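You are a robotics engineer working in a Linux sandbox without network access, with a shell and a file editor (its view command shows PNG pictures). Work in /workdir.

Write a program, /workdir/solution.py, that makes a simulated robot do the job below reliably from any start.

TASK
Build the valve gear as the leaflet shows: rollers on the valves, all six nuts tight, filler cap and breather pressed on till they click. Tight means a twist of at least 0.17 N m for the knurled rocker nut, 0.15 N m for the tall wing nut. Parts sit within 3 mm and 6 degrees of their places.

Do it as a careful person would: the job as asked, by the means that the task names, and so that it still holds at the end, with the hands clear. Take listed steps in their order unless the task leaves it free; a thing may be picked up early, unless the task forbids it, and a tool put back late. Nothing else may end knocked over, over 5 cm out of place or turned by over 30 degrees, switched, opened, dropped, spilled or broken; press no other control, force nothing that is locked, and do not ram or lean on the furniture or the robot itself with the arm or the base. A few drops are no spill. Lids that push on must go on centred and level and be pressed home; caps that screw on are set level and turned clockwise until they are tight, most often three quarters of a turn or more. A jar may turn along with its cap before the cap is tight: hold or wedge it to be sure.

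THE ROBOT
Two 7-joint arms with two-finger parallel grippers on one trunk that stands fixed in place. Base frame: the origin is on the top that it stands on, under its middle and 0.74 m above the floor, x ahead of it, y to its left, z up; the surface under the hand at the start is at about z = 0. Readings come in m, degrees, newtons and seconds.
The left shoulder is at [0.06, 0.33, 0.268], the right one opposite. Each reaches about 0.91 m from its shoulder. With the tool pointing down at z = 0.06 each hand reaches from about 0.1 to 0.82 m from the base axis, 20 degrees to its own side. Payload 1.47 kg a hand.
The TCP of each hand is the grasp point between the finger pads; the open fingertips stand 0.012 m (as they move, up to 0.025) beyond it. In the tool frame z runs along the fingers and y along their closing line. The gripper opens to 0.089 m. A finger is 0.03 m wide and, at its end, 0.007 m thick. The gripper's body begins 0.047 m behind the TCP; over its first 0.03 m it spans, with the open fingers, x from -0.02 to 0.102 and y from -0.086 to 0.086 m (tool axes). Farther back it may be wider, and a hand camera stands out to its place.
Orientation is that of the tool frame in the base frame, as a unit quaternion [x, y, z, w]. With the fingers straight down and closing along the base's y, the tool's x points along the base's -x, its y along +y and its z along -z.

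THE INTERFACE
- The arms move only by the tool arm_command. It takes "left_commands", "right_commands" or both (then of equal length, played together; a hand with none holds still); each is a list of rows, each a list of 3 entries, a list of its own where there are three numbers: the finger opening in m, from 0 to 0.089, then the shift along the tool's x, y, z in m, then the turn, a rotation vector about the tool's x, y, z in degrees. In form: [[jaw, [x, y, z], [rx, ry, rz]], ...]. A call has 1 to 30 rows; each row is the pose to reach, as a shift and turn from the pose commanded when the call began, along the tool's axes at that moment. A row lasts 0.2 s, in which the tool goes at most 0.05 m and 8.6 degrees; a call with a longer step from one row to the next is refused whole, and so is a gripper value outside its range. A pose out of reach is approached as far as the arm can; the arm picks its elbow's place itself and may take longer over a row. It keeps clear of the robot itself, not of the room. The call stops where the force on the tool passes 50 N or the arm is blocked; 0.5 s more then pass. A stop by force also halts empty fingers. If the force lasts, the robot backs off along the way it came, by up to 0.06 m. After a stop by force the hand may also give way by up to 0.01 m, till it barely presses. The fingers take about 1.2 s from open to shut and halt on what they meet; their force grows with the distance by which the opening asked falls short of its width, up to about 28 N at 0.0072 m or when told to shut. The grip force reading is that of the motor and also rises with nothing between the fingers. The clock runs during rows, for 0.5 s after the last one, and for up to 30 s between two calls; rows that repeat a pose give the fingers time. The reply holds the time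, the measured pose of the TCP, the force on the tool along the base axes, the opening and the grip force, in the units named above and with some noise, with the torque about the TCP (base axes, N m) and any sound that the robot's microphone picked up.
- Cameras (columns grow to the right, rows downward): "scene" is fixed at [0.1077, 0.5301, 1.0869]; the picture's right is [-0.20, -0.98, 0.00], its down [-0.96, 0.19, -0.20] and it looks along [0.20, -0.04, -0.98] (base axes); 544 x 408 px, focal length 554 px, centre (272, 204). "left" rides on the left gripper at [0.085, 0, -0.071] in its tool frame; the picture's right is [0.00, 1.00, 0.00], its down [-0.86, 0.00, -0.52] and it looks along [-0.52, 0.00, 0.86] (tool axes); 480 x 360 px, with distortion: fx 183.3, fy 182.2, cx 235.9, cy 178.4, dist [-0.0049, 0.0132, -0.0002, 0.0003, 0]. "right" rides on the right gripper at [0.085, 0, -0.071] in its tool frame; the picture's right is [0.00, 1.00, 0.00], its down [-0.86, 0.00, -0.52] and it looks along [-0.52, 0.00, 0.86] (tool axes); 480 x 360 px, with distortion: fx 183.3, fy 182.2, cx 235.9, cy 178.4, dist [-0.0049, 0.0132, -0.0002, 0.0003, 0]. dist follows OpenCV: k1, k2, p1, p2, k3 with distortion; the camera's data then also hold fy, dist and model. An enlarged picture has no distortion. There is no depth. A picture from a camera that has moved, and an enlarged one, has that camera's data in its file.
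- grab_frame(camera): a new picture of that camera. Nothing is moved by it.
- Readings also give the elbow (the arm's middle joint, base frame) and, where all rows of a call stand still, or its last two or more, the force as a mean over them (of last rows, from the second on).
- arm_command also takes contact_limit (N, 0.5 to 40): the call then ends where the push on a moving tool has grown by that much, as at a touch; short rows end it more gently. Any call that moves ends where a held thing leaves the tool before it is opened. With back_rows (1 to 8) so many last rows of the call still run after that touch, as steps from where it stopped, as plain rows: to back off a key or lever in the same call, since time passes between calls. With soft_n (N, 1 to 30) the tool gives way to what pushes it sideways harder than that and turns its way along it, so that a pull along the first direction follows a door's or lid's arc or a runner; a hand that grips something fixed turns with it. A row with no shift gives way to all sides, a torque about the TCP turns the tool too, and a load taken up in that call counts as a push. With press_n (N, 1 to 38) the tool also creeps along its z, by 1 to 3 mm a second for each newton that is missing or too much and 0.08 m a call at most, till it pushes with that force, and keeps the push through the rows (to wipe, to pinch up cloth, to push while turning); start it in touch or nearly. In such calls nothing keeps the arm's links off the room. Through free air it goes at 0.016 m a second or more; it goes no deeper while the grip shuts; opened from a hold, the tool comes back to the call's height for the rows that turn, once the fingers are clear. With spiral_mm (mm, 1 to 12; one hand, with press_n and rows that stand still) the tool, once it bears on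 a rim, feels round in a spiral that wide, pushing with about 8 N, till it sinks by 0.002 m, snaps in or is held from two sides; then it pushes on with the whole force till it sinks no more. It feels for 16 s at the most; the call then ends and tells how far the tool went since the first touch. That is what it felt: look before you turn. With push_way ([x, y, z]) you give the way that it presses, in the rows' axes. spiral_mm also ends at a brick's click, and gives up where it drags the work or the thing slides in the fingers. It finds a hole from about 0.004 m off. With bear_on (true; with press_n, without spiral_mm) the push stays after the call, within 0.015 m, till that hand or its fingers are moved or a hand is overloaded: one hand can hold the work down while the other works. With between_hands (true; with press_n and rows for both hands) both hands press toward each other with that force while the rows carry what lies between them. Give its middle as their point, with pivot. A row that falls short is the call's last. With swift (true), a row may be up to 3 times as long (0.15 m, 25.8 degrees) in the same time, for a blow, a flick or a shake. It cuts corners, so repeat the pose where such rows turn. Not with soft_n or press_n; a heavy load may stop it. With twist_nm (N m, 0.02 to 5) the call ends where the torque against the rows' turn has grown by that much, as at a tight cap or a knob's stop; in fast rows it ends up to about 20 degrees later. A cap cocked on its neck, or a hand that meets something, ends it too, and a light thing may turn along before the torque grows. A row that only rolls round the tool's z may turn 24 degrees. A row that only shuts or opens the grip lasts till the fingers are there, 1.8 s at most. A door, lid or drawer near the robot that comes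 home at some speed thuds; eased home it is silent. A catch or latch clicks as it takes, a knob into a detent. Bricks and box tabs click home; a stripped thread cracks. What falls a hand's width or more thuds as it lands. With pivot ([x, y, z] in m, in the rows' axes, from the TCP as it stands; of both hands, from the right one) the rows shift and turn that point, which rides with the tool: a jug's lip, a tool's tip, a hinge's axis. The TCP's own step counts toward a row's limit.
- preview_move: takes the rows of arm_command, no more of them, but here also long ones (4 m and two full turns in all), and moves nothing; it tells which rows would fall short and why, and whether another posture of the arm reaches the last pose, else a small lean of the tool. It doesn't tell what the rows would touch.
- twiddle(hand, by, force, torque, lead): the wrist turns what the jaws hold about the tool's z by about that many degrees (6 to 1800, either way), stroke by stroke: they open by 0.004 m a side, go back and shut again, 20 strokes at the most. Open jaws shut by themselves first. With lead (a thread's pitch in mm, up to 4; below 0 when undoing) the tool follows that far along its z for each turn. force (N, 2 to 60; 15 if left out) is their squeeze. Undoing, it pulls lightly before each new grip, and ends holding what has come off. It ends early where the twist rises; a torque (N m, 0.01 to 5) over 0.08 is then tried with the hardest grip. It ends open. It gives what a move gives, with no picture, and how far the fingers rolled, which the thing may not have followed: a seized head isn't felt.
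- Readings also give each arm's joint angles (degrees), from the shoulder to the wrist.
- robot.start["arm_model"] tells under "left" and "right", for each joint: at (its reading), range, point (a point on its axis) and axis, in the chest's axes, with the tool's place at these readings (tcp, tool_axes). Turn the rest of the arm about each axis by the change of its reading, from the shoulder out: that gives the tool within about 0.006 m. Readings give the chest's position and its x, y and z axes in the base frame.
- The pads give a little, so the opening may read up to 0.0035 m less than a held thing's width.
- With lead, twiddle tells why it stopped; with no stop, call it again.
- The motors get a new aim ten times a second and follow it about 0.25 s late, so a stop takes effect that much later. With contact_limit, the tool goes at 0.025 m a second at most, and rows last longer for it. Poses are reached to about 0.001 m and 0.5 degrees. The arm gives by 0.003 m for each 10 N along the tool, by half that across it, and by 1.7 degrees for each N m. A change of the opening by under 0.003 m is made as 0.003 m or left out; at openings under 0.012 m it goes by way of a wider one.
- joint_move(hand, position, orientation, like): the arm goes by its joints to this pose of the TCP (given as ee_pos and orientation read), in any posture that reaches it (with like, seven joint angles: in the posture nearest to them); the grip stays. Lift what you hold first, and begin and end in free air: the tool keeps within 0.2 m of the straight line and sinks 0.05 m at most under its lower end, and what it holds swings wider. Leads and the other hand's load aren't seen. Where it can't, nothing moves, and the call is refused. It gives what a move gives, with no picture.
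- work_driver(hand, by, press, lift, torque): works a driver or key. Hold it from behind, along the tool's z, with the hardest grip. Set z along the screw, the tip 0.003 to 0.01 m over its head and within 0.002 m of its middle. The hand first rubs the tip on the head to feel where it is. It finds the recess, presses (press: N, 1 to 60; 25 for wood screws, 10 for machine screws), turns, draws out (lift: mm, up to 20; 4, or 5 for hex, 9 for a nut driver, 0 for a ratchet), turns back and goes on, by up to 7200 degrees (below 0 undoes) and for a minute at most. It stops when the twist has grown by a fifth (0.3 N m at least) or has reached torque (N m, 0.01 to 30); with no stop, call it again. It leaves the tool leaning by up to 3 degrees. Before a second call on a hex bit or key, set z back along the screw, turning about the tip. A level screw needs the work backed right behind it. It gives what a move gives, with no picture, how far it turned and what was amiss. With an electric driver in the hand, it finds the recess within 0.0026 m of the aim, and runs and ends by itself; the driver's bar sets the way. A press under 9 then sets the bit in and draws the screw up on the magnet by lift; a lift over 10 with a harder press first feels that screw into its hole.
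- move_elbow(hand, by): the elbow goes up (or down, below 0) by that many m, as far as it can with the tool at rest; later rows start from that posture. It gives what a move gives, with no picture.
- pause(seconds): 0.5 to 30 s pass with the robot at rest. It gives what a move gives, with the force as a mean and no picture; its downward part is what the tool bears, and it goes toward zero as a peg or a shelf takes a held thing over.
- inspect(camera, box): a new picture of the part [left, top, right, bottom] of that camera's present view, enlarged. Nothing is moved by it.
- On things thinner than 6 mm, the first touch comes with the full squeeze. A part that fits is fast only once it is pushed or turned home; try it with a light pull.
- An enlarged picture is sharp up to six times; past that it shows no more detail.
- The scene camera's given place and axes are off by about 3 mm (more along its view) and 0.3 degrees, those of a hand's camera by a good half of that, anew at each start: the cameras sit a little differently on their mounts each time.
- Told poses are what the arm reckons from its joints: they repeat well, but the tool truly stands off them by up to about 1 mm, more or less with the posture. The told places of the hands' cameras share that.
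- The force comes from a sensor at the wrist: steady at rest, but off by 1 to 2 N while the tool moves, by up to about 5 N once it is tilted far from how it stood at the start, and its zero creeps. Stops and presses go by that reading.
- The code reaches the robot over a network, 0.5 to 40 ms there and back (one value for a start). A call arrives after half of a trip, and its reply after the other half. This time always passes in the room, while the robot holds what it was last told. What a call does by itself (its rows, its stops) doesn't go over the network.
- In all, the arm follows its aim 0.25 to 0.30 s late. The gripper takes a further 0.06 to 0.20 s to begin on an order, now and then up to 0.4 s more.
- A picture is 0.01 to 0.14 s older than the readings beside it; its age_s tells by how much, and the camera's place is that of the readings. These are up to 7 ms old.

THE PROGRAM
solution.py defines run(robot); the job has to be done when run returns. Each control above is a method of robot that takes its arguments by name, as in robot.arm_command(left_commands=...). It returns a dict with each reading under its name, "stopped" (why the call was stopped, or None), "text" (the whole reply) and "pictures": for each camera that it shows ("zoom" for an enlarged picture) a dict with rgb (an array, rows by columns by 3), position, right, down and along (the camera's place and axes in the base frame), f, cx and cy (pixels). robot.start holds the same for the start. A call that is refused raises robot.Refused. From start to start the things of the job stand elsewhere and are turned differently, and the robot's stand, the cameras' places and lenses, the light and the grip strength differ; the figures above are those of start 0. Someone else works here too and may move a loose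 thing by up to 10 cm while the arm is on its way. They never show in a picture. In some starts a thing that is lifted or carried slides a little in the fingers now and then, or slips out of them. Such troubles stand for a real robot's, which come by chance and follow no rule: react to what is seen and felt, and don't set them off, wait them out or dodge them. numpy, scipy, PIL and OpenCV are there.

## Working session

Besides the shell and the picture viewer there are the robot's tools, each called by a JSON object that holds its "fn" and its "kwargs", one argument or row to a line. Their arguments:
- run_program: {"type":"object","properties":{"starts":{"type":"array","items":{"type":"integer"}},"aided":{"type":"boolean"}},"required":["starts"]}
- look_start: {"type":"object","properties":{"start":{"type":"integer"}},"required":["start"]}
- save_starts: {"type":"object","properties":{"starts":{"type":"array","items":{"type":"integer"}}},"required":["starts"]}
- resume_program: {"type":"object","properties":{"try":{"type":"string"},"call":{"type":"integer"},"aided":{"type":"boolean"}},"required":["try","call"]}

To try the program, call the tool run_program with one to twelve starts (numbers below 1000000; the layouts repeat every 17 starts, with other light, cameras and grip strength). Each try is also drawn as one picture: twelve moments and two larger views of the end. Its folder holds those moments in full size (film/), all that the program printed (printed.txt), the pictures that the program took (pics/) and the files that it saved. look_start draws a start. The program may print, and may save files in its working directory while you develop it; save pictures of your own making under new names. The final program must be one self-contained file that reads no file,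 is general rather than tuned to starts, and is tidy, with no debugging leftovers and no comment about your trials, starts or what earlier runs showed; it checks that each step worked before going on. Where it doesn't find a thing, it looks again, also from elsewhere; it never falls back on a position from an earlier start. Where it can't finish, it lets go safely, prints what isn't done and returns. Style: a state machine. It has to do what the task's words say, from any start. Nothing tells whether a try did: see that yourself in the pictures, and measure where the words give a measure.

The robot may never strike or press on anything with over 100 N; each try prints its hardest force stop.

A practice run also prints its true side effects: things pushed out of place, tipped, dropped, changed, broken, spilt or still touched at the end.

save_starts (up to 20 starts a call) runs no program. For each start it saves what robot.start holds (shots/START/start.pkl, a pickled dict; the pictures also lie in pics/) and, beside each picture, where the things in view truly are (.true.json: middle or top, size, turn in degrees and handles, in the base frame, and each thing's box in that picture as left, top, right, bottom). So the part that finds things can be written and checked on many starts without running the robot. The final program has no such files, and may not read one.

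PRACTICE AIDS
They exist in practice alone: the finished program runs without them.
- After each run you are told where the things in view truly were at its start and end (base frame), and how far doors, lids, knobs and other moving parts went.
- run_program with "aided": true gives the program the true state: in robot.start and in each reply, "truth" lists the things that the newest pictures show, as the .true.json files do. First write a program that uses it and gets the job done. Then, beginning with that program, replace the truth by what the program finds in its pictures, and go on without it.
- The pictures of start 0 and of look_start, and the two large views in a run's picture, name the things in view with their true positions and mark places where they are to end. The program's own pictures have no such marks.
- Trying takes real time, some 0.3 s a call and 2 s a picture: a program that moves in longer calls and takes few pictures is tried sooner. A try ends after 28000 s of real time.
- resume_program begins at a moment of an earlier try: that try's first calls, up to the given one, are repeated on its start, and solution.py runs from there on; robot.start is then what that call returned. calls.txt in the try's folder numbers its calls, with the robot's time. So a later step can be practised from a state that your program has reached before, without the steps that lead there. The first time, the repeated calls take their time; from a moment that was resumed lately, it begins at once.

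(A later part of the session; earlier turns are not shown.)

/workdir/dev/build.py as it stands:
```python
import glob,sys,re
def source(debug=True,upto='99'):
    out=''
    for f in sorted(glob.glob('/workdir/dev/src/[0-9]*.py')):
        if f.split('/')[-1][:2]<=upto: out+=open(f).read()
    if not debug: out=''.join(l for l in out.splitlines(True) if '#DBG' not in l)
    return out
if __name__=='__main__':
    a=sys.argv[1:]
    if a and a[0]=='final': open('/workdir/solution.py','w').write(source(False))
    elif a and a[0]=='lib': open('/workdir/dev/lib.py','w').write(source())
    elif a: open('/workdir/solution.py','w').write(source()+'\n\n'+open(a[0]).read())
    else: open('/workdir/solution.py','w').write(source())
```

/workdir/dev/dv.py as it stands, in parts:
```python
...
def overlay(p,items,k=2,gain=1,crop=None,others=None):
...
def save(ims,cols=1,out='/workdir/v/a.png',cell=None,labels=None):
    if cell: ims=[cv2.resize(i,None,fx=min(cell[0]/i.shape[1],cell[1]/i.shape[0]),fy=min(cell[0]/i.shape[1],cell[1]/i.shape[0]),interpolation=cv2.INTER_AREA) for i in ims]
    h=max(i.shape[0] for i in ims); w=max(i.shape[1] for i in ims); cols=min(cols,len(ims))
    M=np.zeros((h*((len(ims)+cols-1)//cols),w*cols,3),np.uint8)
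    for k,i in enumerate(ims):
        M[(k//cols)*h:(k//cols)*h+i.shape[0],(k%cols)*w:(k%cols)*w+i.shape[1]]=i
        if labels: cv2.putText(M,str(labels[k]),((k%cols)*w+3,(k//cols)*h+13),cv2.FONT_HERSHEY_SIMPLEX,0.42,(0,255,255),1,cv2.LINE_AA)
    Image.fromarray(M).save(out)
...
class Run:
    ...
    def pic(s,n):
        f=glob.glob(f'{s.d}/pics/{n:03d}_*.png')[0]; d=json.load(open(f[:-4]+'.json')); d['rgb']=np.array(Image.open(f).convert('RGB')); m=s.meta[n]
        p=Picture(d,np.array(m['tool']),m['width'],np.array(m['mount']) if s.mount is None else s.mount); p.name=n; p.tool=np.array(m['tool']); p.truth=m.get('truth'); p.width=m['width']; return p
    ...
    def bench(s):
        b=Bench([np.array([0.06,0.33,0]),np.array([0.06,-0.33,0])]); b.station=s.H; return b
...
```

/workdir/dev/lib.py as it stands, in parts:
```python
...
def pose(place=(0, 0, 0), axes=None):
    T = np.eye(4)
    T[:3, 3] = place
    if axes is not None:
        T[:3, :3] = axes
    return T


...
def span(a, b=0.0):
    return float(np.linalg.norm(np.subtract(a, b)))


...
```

View /workdir/v/a.png

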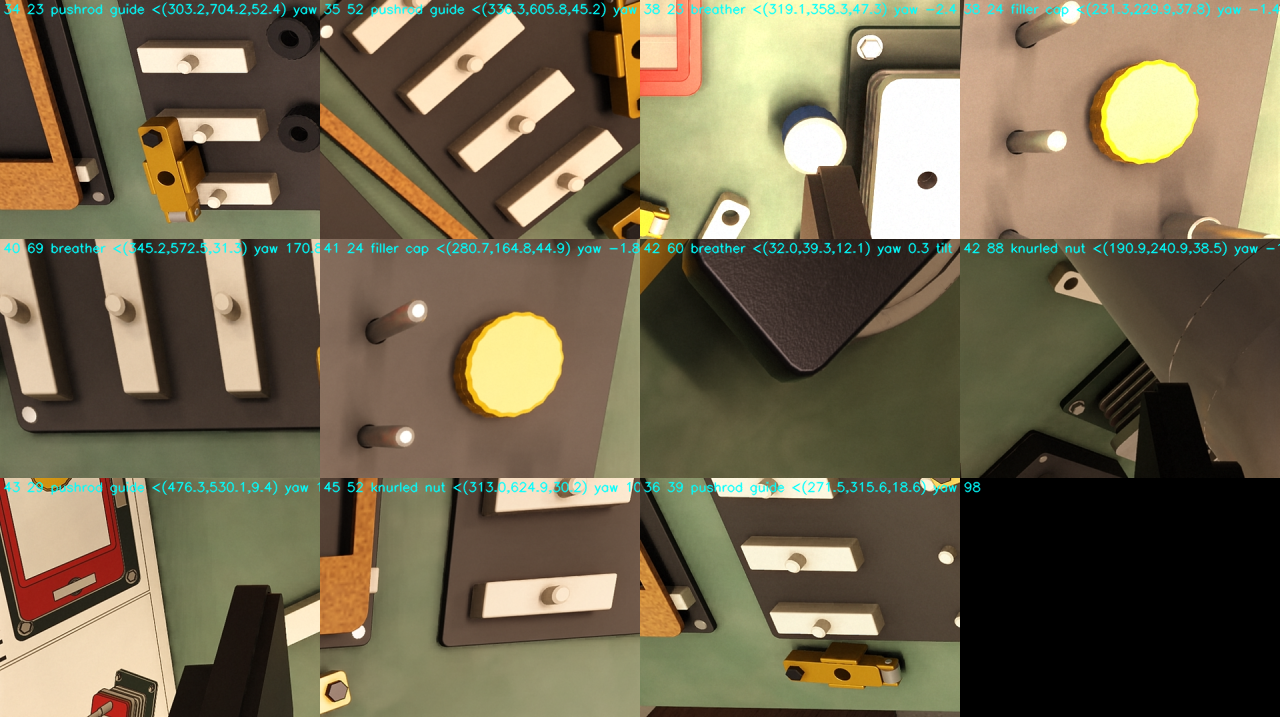

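```bash
cd /workdir && cat > /tmp/a.py <<'E'
from dv import *
ims=[];lab=[]
for s,n in ((42,60),(42,88),(36,None)):
    r=Run(f'020_start{s}')
    ws=[k for k in sorted(r.meta) if glob.glob(f'{r.d}/pics/{k:03d}_left.png')]
    if n: ks=[max(k for k in ws if k<n)]
    else: ks=sorted(ws,key=lambda k: span(np.array(r.meta[k]['tool'])[:2,3],(0.05,0.05)))[:2]
    for k in ks:
        p=r.pic(k); b=r.bench(); ims.append(overlay(p,[(b.robot,pose())],k=1.33,gain=1.5)); lab.append(f'{s} {k}')
save(ims,2,labels=lab)
E
./py /tmp/a.py
```

```text
(no output)
```

View /workdir/v/a.png

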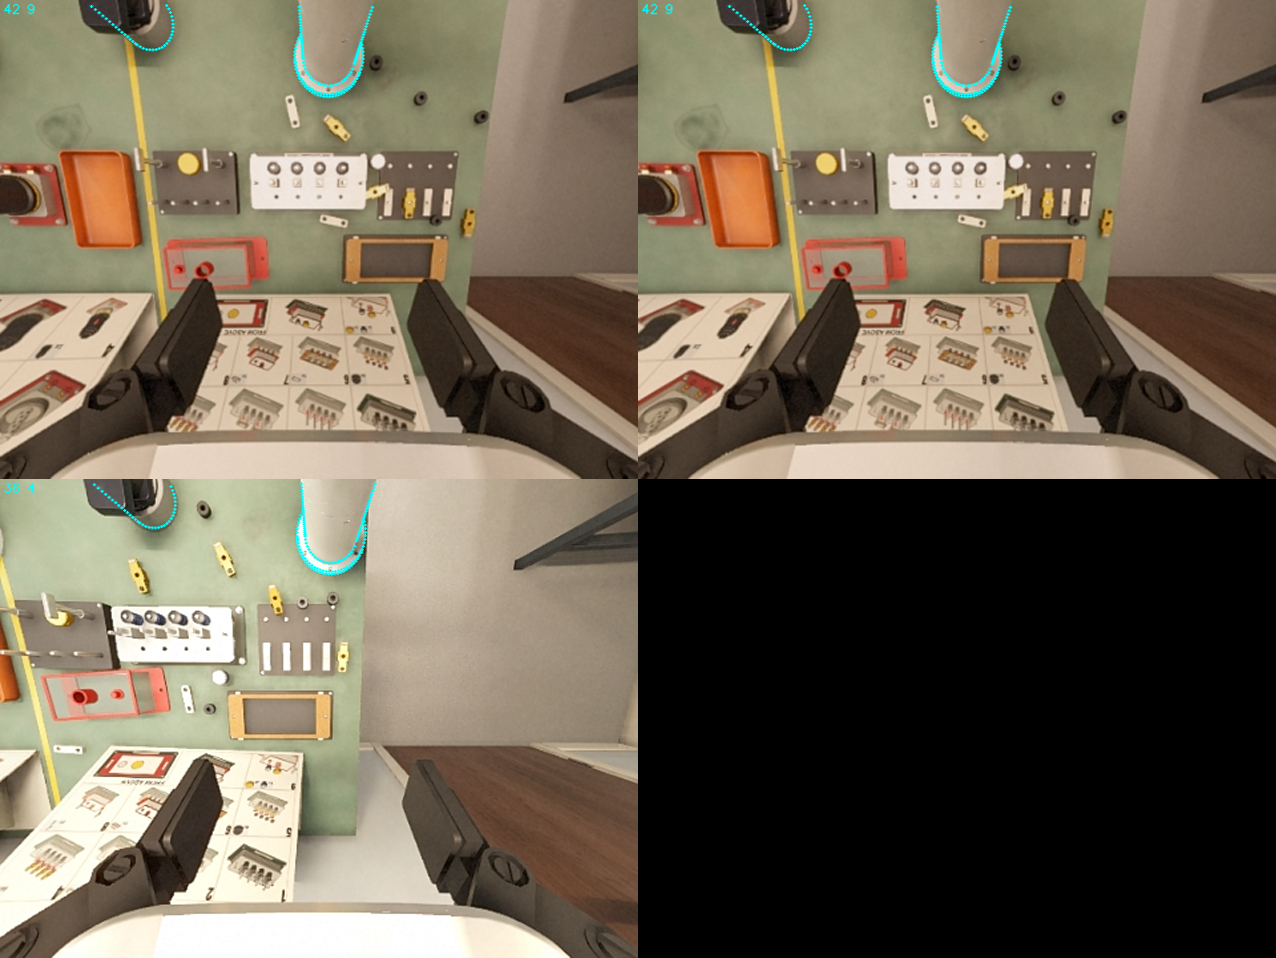

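```bash
cd /workdir && wc -l dev/src/*.py && cat dev/src/70_job.py
```

```text
    90 dev/src/10_math.py
    39 dev/src/15_dbg.py
   222 dev/src/20_shapes.py
   164 dev/src/30_tables.py
   253 dev/src/40_vision.py
   121 dev/src/45_bench.py
   209 dev/src/47_search.py
   118 dev/src/50_arm.py
   236 dev/src/55_moves.py
   185 dev/src/60_plan.py
   430 dev/src/70_job.py
  2067 total


# ---------------------------------------------------------------- the job

class State(Enum):
    GET_READY = auto()
    SEARCH = auto()
    IDENTIFY = auto()
    CHOOSE = auto()
    MEASURE = auto()
    PLAN = auto()
    PICK = auto()
    LAY_DOWN = auto()
    FIT = auto()
    FASTEN = auto()
    CHECK = auto()
    RECOVER = auto()
    FINISH = auto()


def corners(shape, T):
    low, high = shape.cloud.min(0), shape.cloud.max(0)
    return carry(T, list(itertools.product(*zip(low, high))))


class Job:
    """The state machine: each state is a method that does its step, checks it and names the next state."""

    def __init__(self, robot):
        self.bench = Bench([Chain(robot.start, side).foot for side in ("left", "right")])
        self.arm, self.idle_arm = Arm(robot, "left", self.bench), Arm(robot, "right", self.bench)
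        self.steps = [(kind, seat) for kind in LEAFLET_ORDER for seat in kind.seats]
        self.part = self.stance = self.lost_at = None
        self.to_seat, self.surveys, self.searches, self.setbacks = True, [], 0, 0

    @property
    def kind(self):
        return self.steps[0][0]

    @property
    def seat(self):
        return self.bench.station @ self.steps[0][1]

    def run(self, state=State.GET_READY):
        while state:
            say(f"{self.arm.reply['t']:.0f} cpu{_time.process_time():.0f} {state.name} {len(self.steps)} {self.part.kind.name if self.part else ''}")  #DBG
            checkpoint(self, state)  #DBG
            try:
                state = getattr(self, state.name.lower())()
            except Trouble as trouble:
                say('TROUBLE', state.name, trouble)  #DBG
                self.setbacks += 1
                state = None if state is State.FINISH else State.RECOVER if self.setbacks < 14 else State.FINISH
        if self.steps:
            left = Counter(kind.name for kind, _ in self.steps)
            print("Not done:", ", ".join(f"{name} ({count})" for name, count in left.items()))

    # -- finding the station and the parts

    def get_ready(self):
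        arm, bench = self.arm, self.bench
        self.idle_arm.travel(shift(0.25, -0.6, 0.36) @ tool_down(150))
        for x, y in ((0.36, 0.3), (0.36, 0.05), (0.36, 0.52), (0.44, 0.2)):
            arm.travel(shift(x, y, 0.42) @ tool_down(180, 20))
            wide = arm.picture()
            bench.station = find_station(wide)
            if bench.station is not None:
                break
        else:
            raise Trouble("the head is not in sight")
        bench.parts = [Part(kind, bench.station @ home) for kind in LEAFLET_ORDER for home in kind.homes]
        self.spot(wide, [COVERS, GASKETS])
        views = []
        for yaw in (180, 90, 0, 270):
            views.append(arm.look(corners(HEAD, bench.station), 0.27, 0.0, views[-1:], yaw, at=HEAD))
        bench.station, arm.mount = calibrate(views, bench.station)
        say('calibrated', show(bench.station), (arm.mount[:3, 3] / MM).round(1))  #DBG
        for part, home in zip(bench.parts, (home for kind in LEAFLET_ORDER for home in kind.homes)):
            part.T = bench.station @ home
        return State.SEARCH

    def search(self):
        """Looks the bench over, each time from other places; after the first time, only till nothing is missing."""
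        arm, bench, earlier = self.arm, self.bench, list(self.surveys)
        grid = carry(bench.station, box_of_shifts((320, 400, 0), 20) + 0.012 * Z)
        grid = grid[bench.covers(grid) & (grid[:, 0] > -0.02) & (HEAD.solids.at(bench.station).distance(grid) > 0)]
        close = np.linalg.norm(grid[:, None] - grid, axis=2) < 0.13
        urge = np.ones(len(grid))
        if self.lost_at is not None:
            urge += 20 * np.exp(-0.5 * (np.linalg.norm(grid - self.lost_at, axis=1) / 0.07) ** 2)
        self.searches += 1
        while (close @ urge).max() > 2.5 and (not earlier or bench.missing()):
            i = np.argmax((close @ urge) * (1 - 0.5 * np.linalg.norm(grid - arm.T[:3, 3], axis=1)))
            targets = grid[close[i] & (urge > 0)]
            urge[close[i]] = np.maximum(0, urge[close[i]] - 0.35)
            try:
                picture = arm.look(np.vstack([targets, grid[i]]), 0.33, 0.06, earlier[-12:], opening=0.03)
            except Trouble:
                urge[close[i]] = 0
                continue
            self.surveys.append(picture)
            self.spot(picture, self.sought())
            seen = np.ones(len(grid), bool)
            for offset in (0.03 * X, -0.03 * X, 0.03 * Y, -0.03 * Y):
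                seen &= picture.inside(picture.project(grid + offset)) & ~picture.hand.hide(grid + offset, picture.eye)
            fixed = bench.solids(*bench.loose())
            urge[seen & ~fixed.hide(grid + 0.015 * Z, picture.eye)] = 0
        self.lost_at = None
        return State.IDENTIFY

    def sought(self):
        """The kinds that an unknown thing may be."""
        return [kind for kind in LEAFLET_ORDER if kind in self.bench.missing() or kind.is_small and not kind.homes]

    def spot(self, picture, kinds):
        """Notes the parts that a picture just taken shows, enlarging each small thing to tell what it is."""
        bench, tried, more = self.bench, [], True
        while more:
            more = False
            for pixel, length, choice in list(sightings(picture, bench, kinds)):
                point = picture.on_level(pixel, 0.01)
                if (not choice or not bench.covers(point[None])[0]
                        or any(span(pixel, at) < 4 and set(choice) <= set(others) for at, others in tried)):
                    continue
                tried.append((pixel, choice))
                view = self.arm.picture(point[None], length / 2 * MM + 0.02) if choice[0].is_small else picture
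                part = recognised([view], choice, point, length, bench, bench.solids(*bench.unsure()))
                more |= bench.note(part) and part.is_sure

    def identify(self):
        """While a part is missing, takes a close look at the things that may be it."""
        bench = self.bench
        say('known:', *(f'{p.kind.name[-5:]} {(p.centre / MM).round().astype(int).tolist()} {p.clarity:.2f};' for p in bench.loose() if not p.kind.homes))  #DBG
        doubtful = [part for part in bench.loose() if not part.measured and not part.kind.homes
                    and (not part.is_sure or bench.surplus(part.kind) > 0 or self.searches > 2)]
        if bench.missing() and doubtful:
            self.examine(min(doubtful, key=lambda part: abs(part.clarity - 1) - 0.3 * (part.kind in bench.missing())))
            return State.IDENTIFY
        bench.parts = [part for part in bench.parts if part.is_sure]
        if bench.missing() and self.searches < 2:
            return State.SEARCH
        if not bench.loose(self.kind):
            raise Trouble(f"no {self.kind.name} is in sight")
        self.searches = 0
        return State.CHOOSE

    def choose(self):
        if not self.steps:
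            return State.FINISH
        parts = self.bench.loose(self.kind)
        if not parts:
            return State.SEARCH
        self.part = min(parts, key=lambda part: part.setbacks - part.measured - part.clarity)
        self.to_seat = True
        return State.MEASURE

    def measure(self):
        """Finds the exact pose of the chosen part, and of the parts beside it."""
        kind = self.part.kind
        for part in [self.part] + self.bench.neighbours(self.part, 0.03):
            if not part.measured and (part is self.part or not part.kind.homes):
                self.examine(part)
            if self.part not in self.bench.loose(kind):
                return State.CHOOSE
        return State.PLAN

    def examine(self, part):
        """Fits a part to close pictures from several sides. It may turn out to be another kind, or not to be there."""
        arm, bench, kind, shape = self.arm, self.bench, part.kind, part.shape
        others, pictures = bench.solids(part, *bench.unsure()), []

        def look():
            pictures.append(arm.look(corners(part.shape, part.T), 0.17 + 1.2 * shape.reach,
                                     0.015 if part.is_sure else 0.03, pictures, at=part, opening=0.04))

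        look()
        look()
        if kind.homes and tilt_of(part.T) < 20:
            fit = Fit.of(pictures, shape, part.T, stiffness((1, 1, 0.7, 0.2, 0.2, 10)), others)
        else:
            fit = full_fit(pictures, kind, part.centre, bench, others)
        say('  examined', kind.name, [p.name for p in pictures], fit, 'from', show(part.T))  #DBG
        found = Part(kind, tidied(kind, fit.T), fit.clarity(kind))
        if found.clarity < 1.2 and kind.is_small and not kind.homes:
            other = recognised(pictures, [k for k in self.sought() if k.is_small], part.centre, 50, bench, others)
            found = max(found, other, key=lambda guess: guess.clarity)
        bench.parts.remove(part)
        if not found.is_sure or any(span(found.centre, other.centre) < 0.01 for other in bench.loose() if other.is_sure):
            self.lost_at = part.centre if part.is_sure else self.lost_at
            bench.mirages.append(part.centre)
            return
        bench.parts.append(part)
        part.kind, part.T, part.clarity, part.measured = found.kind, found.T, found.clarity, True
        if tilt_of(part.T) > 2:
            look()
            fit = polished(pictures, part.shape, [part.T], bench, others)
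            part.T = tidied(part.kind, fit.T)
            say('  third view', pictures[-1].name, fit)  #DBG

    # -- taking a part

    def plan(self):
        """Chooses a grasp: straight to the seat if one serves, else by way of a free spot, else a neighbour first."""
        arm, bench, part = self.arm, self.bench, self.part
        beside = [other for other in bench.neighbours(part, 0.03) if other.measured]
        on_top = [other for other in beside if lies_on(other, part)]
        if not on_top:
            obstacles = bench.obstacles(part)
            self.stance = plan_fitting(arm, part, self.seat, obstacles) if self.to_seat else None
            if not self.stance:
                self.to_seat, self.stance = False, plan_moving(arm, part, obstacles)
            if self.stance:
                say('  plan', 'seat' if self.to_seat else 'move', show(self.stance.T), 'pitch', self.stance.grasp.pitch, 'open', self.stance.opening, round(self.stance.cost, 1))  #DBG
                return State.PICK
        part.setbacks += 1
        if not beside or part.setbacks > 3:
            raise Trouble(f"no grasp reaches the {part.kind.name}")
        self.part, self.to_seat = (on_top or beside)[0], False
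        return State.MEASURE

    def pick(self):
        arm, bench, part, grasp = self.arm, self.bench, self.part, self.stance.grasp
        part.failed_grasps.append(self.stance.T)
        arm.travel(self.stance.T @ shift(z=-BACK_OFF), [self.stance.T], self.stance.opening)
        picture, others = arm.picture(corners(part.shape, part.T), 0.015), bench.solids(part)
        start = slide([picture], part.shape, part.T, box_of_shifts((2, 2, 0), 1), 0.8, others)
        fit = Fit.of([picture], part.shape, start, stiffness((1.5, 1.5, 0.3, 0.1, 0.1, 1.5)), others, prior=part.T)
        say('  pre-grasp', picture.name, fit, ((fit.T[:3, 3] - part.T[:3, 3]) / MM).round(1))  #DBG
        part.measured = False
        if fit.edges < part.kind.plain - 0.1:
            part.failed_grasps.pop()
            raise Trouble(f"the {part.kind.name} is no longer where it was")
        part.T = fit.T
        tool = part.T @ grasp.G
        arm.go(tool @ shift(z=-0.025))
        arm.feel(tool, 5, 0.003)
        if arm.off(tool) > 0.003:
            raise Trouble(f"the fingers were stopped {arm.off(tool):.3f} m short of the {part.kind.name}")
        arm.jaw(0.0)
        say('  gripped', arm.width, arm.force, ((arm.T[:3, 3] - tool[:3, 3]) / MM).round(1))  #DBG
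        if not grasp.width - 0.0045 < arm.width < grasp.width + 0.003:
            raise Trouble(f"the fingers did not close on the {part.kind.name}")
        hold = inverse(arm.T) @ part.T
        hold[1, 3] = inverse(grasp.G)[1, 3]
        arm.load, arm.hold, arm.held_width = part, hold, arm.width
        part.failed_grasps.pop()
        if arm.feel(shift(z=0.03) @ arm.aim, 12, 0.004):
            raise Trouble(f"the {part.kind.name} did not come up")
        arm.go(shift(z=0.025) @ arm.aim)
        self.measure_hold()
        return State.FIT if self.to_seat else State.LAY_DOWN

    def measure_hold(self, margin=0.015):
        """Finds how the part sits in the fingers, which it may have slid in; gives the picture."""
        arm, part = self.arm, self.arm.load
        shape, others = part.shape, self.bench.solids(part)
        if abs(arm.width - arm.held_width) > 0.004:
            raise Trouble(f"the {part.kind.name} has slipped")
        picture = arm.picture(corners(shape, part.T), margin)
        fit = Fit.of([picture], shape, part.T, stiffness((0.6, 0.2, 0.3, 0.2, 0.2, 0.5), arm.T), others)
        poses = [about_centre(shape, part.T, arm.T[:3, 1] * a) for a in (0, -6, 6, -14, 14, -25, 25, -40, 40)]
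        poses = best_shifts([picture], shape, poses, box_of_shifts((12, 0, 12), 1.5, arm.T), 1.2, others, 2)
        slid = best_of(Fit.of([picture], shape, T, stiffness((4, 0.4, 4, 1, 8, 2), arm.T), others) for T in poses)
        say('  true', true_of(picture, part))  #DBG
        say('  hold', picture.name, *(f'{f} {((inverse(arm.T) @ f.T - arm.hold)[:3, 3] / MM).round(1)} {spin_of(inverse(arm.T) @ f.T @ inverse(arm.hold)).round(1)}' for f in (fit, slid)))  #DBG
        fit = slid if slid.edges > fit.edges + 0.25 and slid.merit > fit.merit else fit
        if fit.edges < part.kind.plain - 0.2:
            raise Trouble(f"the {part.kind.name} does not show in the fingers")
        arm.hold, part.T = inverse(arm.T) @ fit.T, fit.T
        return picture

    def let_go(self, opening, rise=0.05):
        self.arm.load = None
        self.arm.jaw(opening)
        self.arm.go(shift(z=rise) @ self.arm.aim, step=0.015)

    def lay_down(self):
        """Lays the part on a free spot, upright if the hold allows."""
        arm, part = self.arm, self.arm.load
        spots, obstacles = free_spots(self.bench, part, part.centre), self.bench.obstacles(part)
        for rests in ([UPRIGHT], [ON_SIDE, OTHER_SIDE], [OVERTURNED]):
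            found = at_rest(arm, part, inverse(arm.hold), arm.width, rests, spots, obstacles)
            if found:
                break
        else:
            raise Trouble(f"there is no place to lay the {part.kind.name}")
        arm.travel(shift(z=0.04) @ found.T, [found.T])
        arm.go(shift(z=0.01) @ found.T)
        arm.feel(shift(z=-0.002) @ found.T, 3, 0.001)
        say('  laid', show(part.T), arm.force)  #DBG
        part.failed_grasps = []
        self.let_go(found.opening)
        self.setbacks += 0.5
        return State.CHOOSE

    # -- fitting a part

    def fit(self):
        """Lines the part up over its seat by sight and lowers it until it bears."""
        arm, bench, part, kind = self.arm, self.bench, self.part, self.kind
        self.stance = at_seat(arm, kind, self.seat, inverse(arm.hold), arm.width, bench.obstacles(part))
        if not self.stance:
            return State.LAY_DOWN
        path = seat_path(kind, self.stance.T)
        arm.travel(path[0], path[1:])
        seat = self.seat
        for attempt in range(4):
            seat = self.line_up(seat)
            target = shift(z=kind.fall or -0.002) @ seat @ inverse(arm.hold)
            arm.feel(target, 6)
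            height = part.T[2, 3] - seat[2, 3]
            say(f'  lowered {attempt} to {height / MM:.1f}', arm.force, arm.reply['left_torque'], arm.reply['stopped'])  #DBG
            wanted = kind.entry - 0.002 if kind.fastening else kind.fall + 0.002
            if height > wanted and not kind.fall:
                arm.rows([(0.0, (0, 0, 0), (0, 0, 0))] * 2, press_n=8, spiral_mm=3, push_way=(-arm.T[2, :3]).tolist())
                height = part.T[2, 3] - seat[2, 3]
                say(f'  spiral to {height / MM:.1f}', arm.reply['text'][-200:])  #DBG
            if height < wanted:
                return State.FASTEN
            arm.go(shift(z=kind.entry + 0.006 - height) @ arm.aim, step=0.01)
        raise Trouble(f"the {kind.name} does not go home")

    def line_up(self, seat):
        """Brings the part just above its seat, measuring both in one picture; gives the seat as seen from there."""
        arm, bench, part, kind = self.arm, self.bench, self.part, self.kind
        over = shift(z=kind.entry + 0.005)
        for _ in range(4):
            seat = nearest_likeness(kind, seat, part.T)
            tool = over @ seat @ inverse(arm.hold)
            arm.go(pose((*tool[:2, 3], max(tool[2, 3], arm.T[2, 3])), tool[:3, :3]), step=0.02)
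            if arm.off(tool) > 0.003 and arm.feel(tool, 4, 0.004):
                arm.go(shift(z=0.01) @ arm.aim)
            picture = self.measure_hold(0.04)
            head = Fit.of([picture], HEAD, bench.station, stiffness((1.5, 1.5, 0.5, 0.15, 0.15, 0.2)), bench.solids(HEAD))
            seat = nearest_likeness(kind, head.T @ self.steps[0][1], part.T)
            error = np.abs(corners(part.shape, over @ seat) - corners(part.shape, part.T))[:, :2].max()
            say('  head', head, ((head.T - bench.station)[:3, 3] / MM).round(1), f'error {error / MM:.1f}')  #DBG
            if error < 0.003:
                arm.go(over @ seat @ inverse(arm.hold))
                return seat
        raise Trouble(f"the {kind.name} cannot be lined up")

    def fasten(self):
        if self.kind.fastening:
            getattr(self, self.kind.fastening)()
        self.let_go(max(self.stance.opening, self.arm.opening), 0.06)
        return State.CHECK

    def twiddle(self):
        arm = self.arm
        arm.load = None
        for _ in range(6):
            reply = arm.call("twiddle", hand=arm.side, by=1800, lead=1.25, torque=self.kind.torque + 0.05)
            arm.opening = arm.width
            say('  twiddle', show(arm.T), reply.get('fingers rolled'), reply['stopped'])  #DBG
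            if reply["stopped"]:
                break
        self.part.T = pose(self.seat[:3, 3], self.part.T[:3, :3])
        self.part.T[2, 3] = (arm.T @ arm.hold)[2, 3]

    def strokes(self):
        arm, part = self.arm, self.part
        for stroke in range(24):
            start = arm.aim
            reply = arm.rows([(0.0, (0, 0, 0.0005 * k / 9), (0, 0, 19.9 * k)) for k in range(1, 10)], twist_nm=0.1)
            say('  stroke', show(arm.T), f'{(part.T[2, 3] - self.seat[2, 3]) / MM:.1f}', arm.force, reply['left_torque'], reply['stopped'])  #DBG
            if reply["stopped"]:
                for _ in range(6):
                    reply = arm.rows([(0.0, (0, 0, 0), (0, 0, 1.0 * k)) for k in range(1, 5)] + [(0.0, (0, 0, 0), (0, 0, 4))] * 2)
                    say('   nip', show(arm.T), reply['left_torque'], reply['stopped'])  #DBG
                    if abs(reply['left_torque'][2]) > 0.2:
                        break
                arm.load = None
                return
            arm.load = None
            arm.jaw(0.02)
            arm.rows([(0.02, (0, 0, -0.02), (0, 0, 0))] + [(0.02, (0, 0, -0.02), (0, 0, -19.9 * k)) for k in range(1, 10)])
            arm.go(start @ shift(z=0.0005))
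            arm.jaw(0.0)
            arm.load = part

    def press(self):
        arm = self.arm
        for force in (15, 25, 35):
            reply = arm.rows([(0.0, (0, 0, 0), (0, 0, 0))] * 6, press_n=force)
            say('  press', force, f'{(self.part.T[2, 3] - self.seat[2, 3]) / MM:.1f}', arm.force, reply['text'][-160:].replace('\n', ' | '), list(reply))  #DBG
            if "click" in reply["text"]:
                break

    def check(self):
        """Looks whether the part, now let go, sits in its place."""
        arm, part, kind = self.arm, self.part, self.kind
        seat = nearest_likeness(kind, self.seat, part.T)
        picture, others = arm.picture(corners(part.shape, seat), 0.02), self.bench.solids(part)
        fit = Fit.of([picture], part.shape, seat, stiffness((1, 1, 2, 2, 2, 4)), others)
        say('  check', picture.name, fit, ((fit.T - seat)[:3, 3] / MM).round(1), spin_of(fit.T @ inverse(seat)).round(1))  #DBG
        part.T, part.fitted = seat, True
        self.steps.pop(0)
        self.setbacks = 0
        return State.CHOOSE

    # -- when a step has failed

    def recover(self):
        arm, bench, part = self.arm, self.bench, self.arm.load
        if bench.station is None:
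            return State.GET_READY
        if part and abs(arm.width - arm.held_width) < 0.004:
            part.setbacks += 1
            if arm.T[2, 3] < 0.18:
                arm.go(shift(z=0.04) @ arm.aim, step=0.01)
            return State.FIT if self.to_seat and part.setbacks % 3 else State.LAY_DOWN
        if part:
            arm.load, self.lost_at = None, part.centre * (1, 1, 0)
            bench.parts.remove(part)
        elif self.part:
            self.part.setbacks += 0.5
        if arm.T[2, 3] < 0.16:
            arm.jaw(max(arm.opening, self.stance.opening if self.stance else 0))
            arm.go(arm.aim @ shift(z=-0.04), step=0.015)
        return State.CHOOSE

    def finish(self):
        arm = self.arm
        arm.go(raised(arm.aim, 0.25))
        return None


def run(robot):
    Job(robot).run()
```

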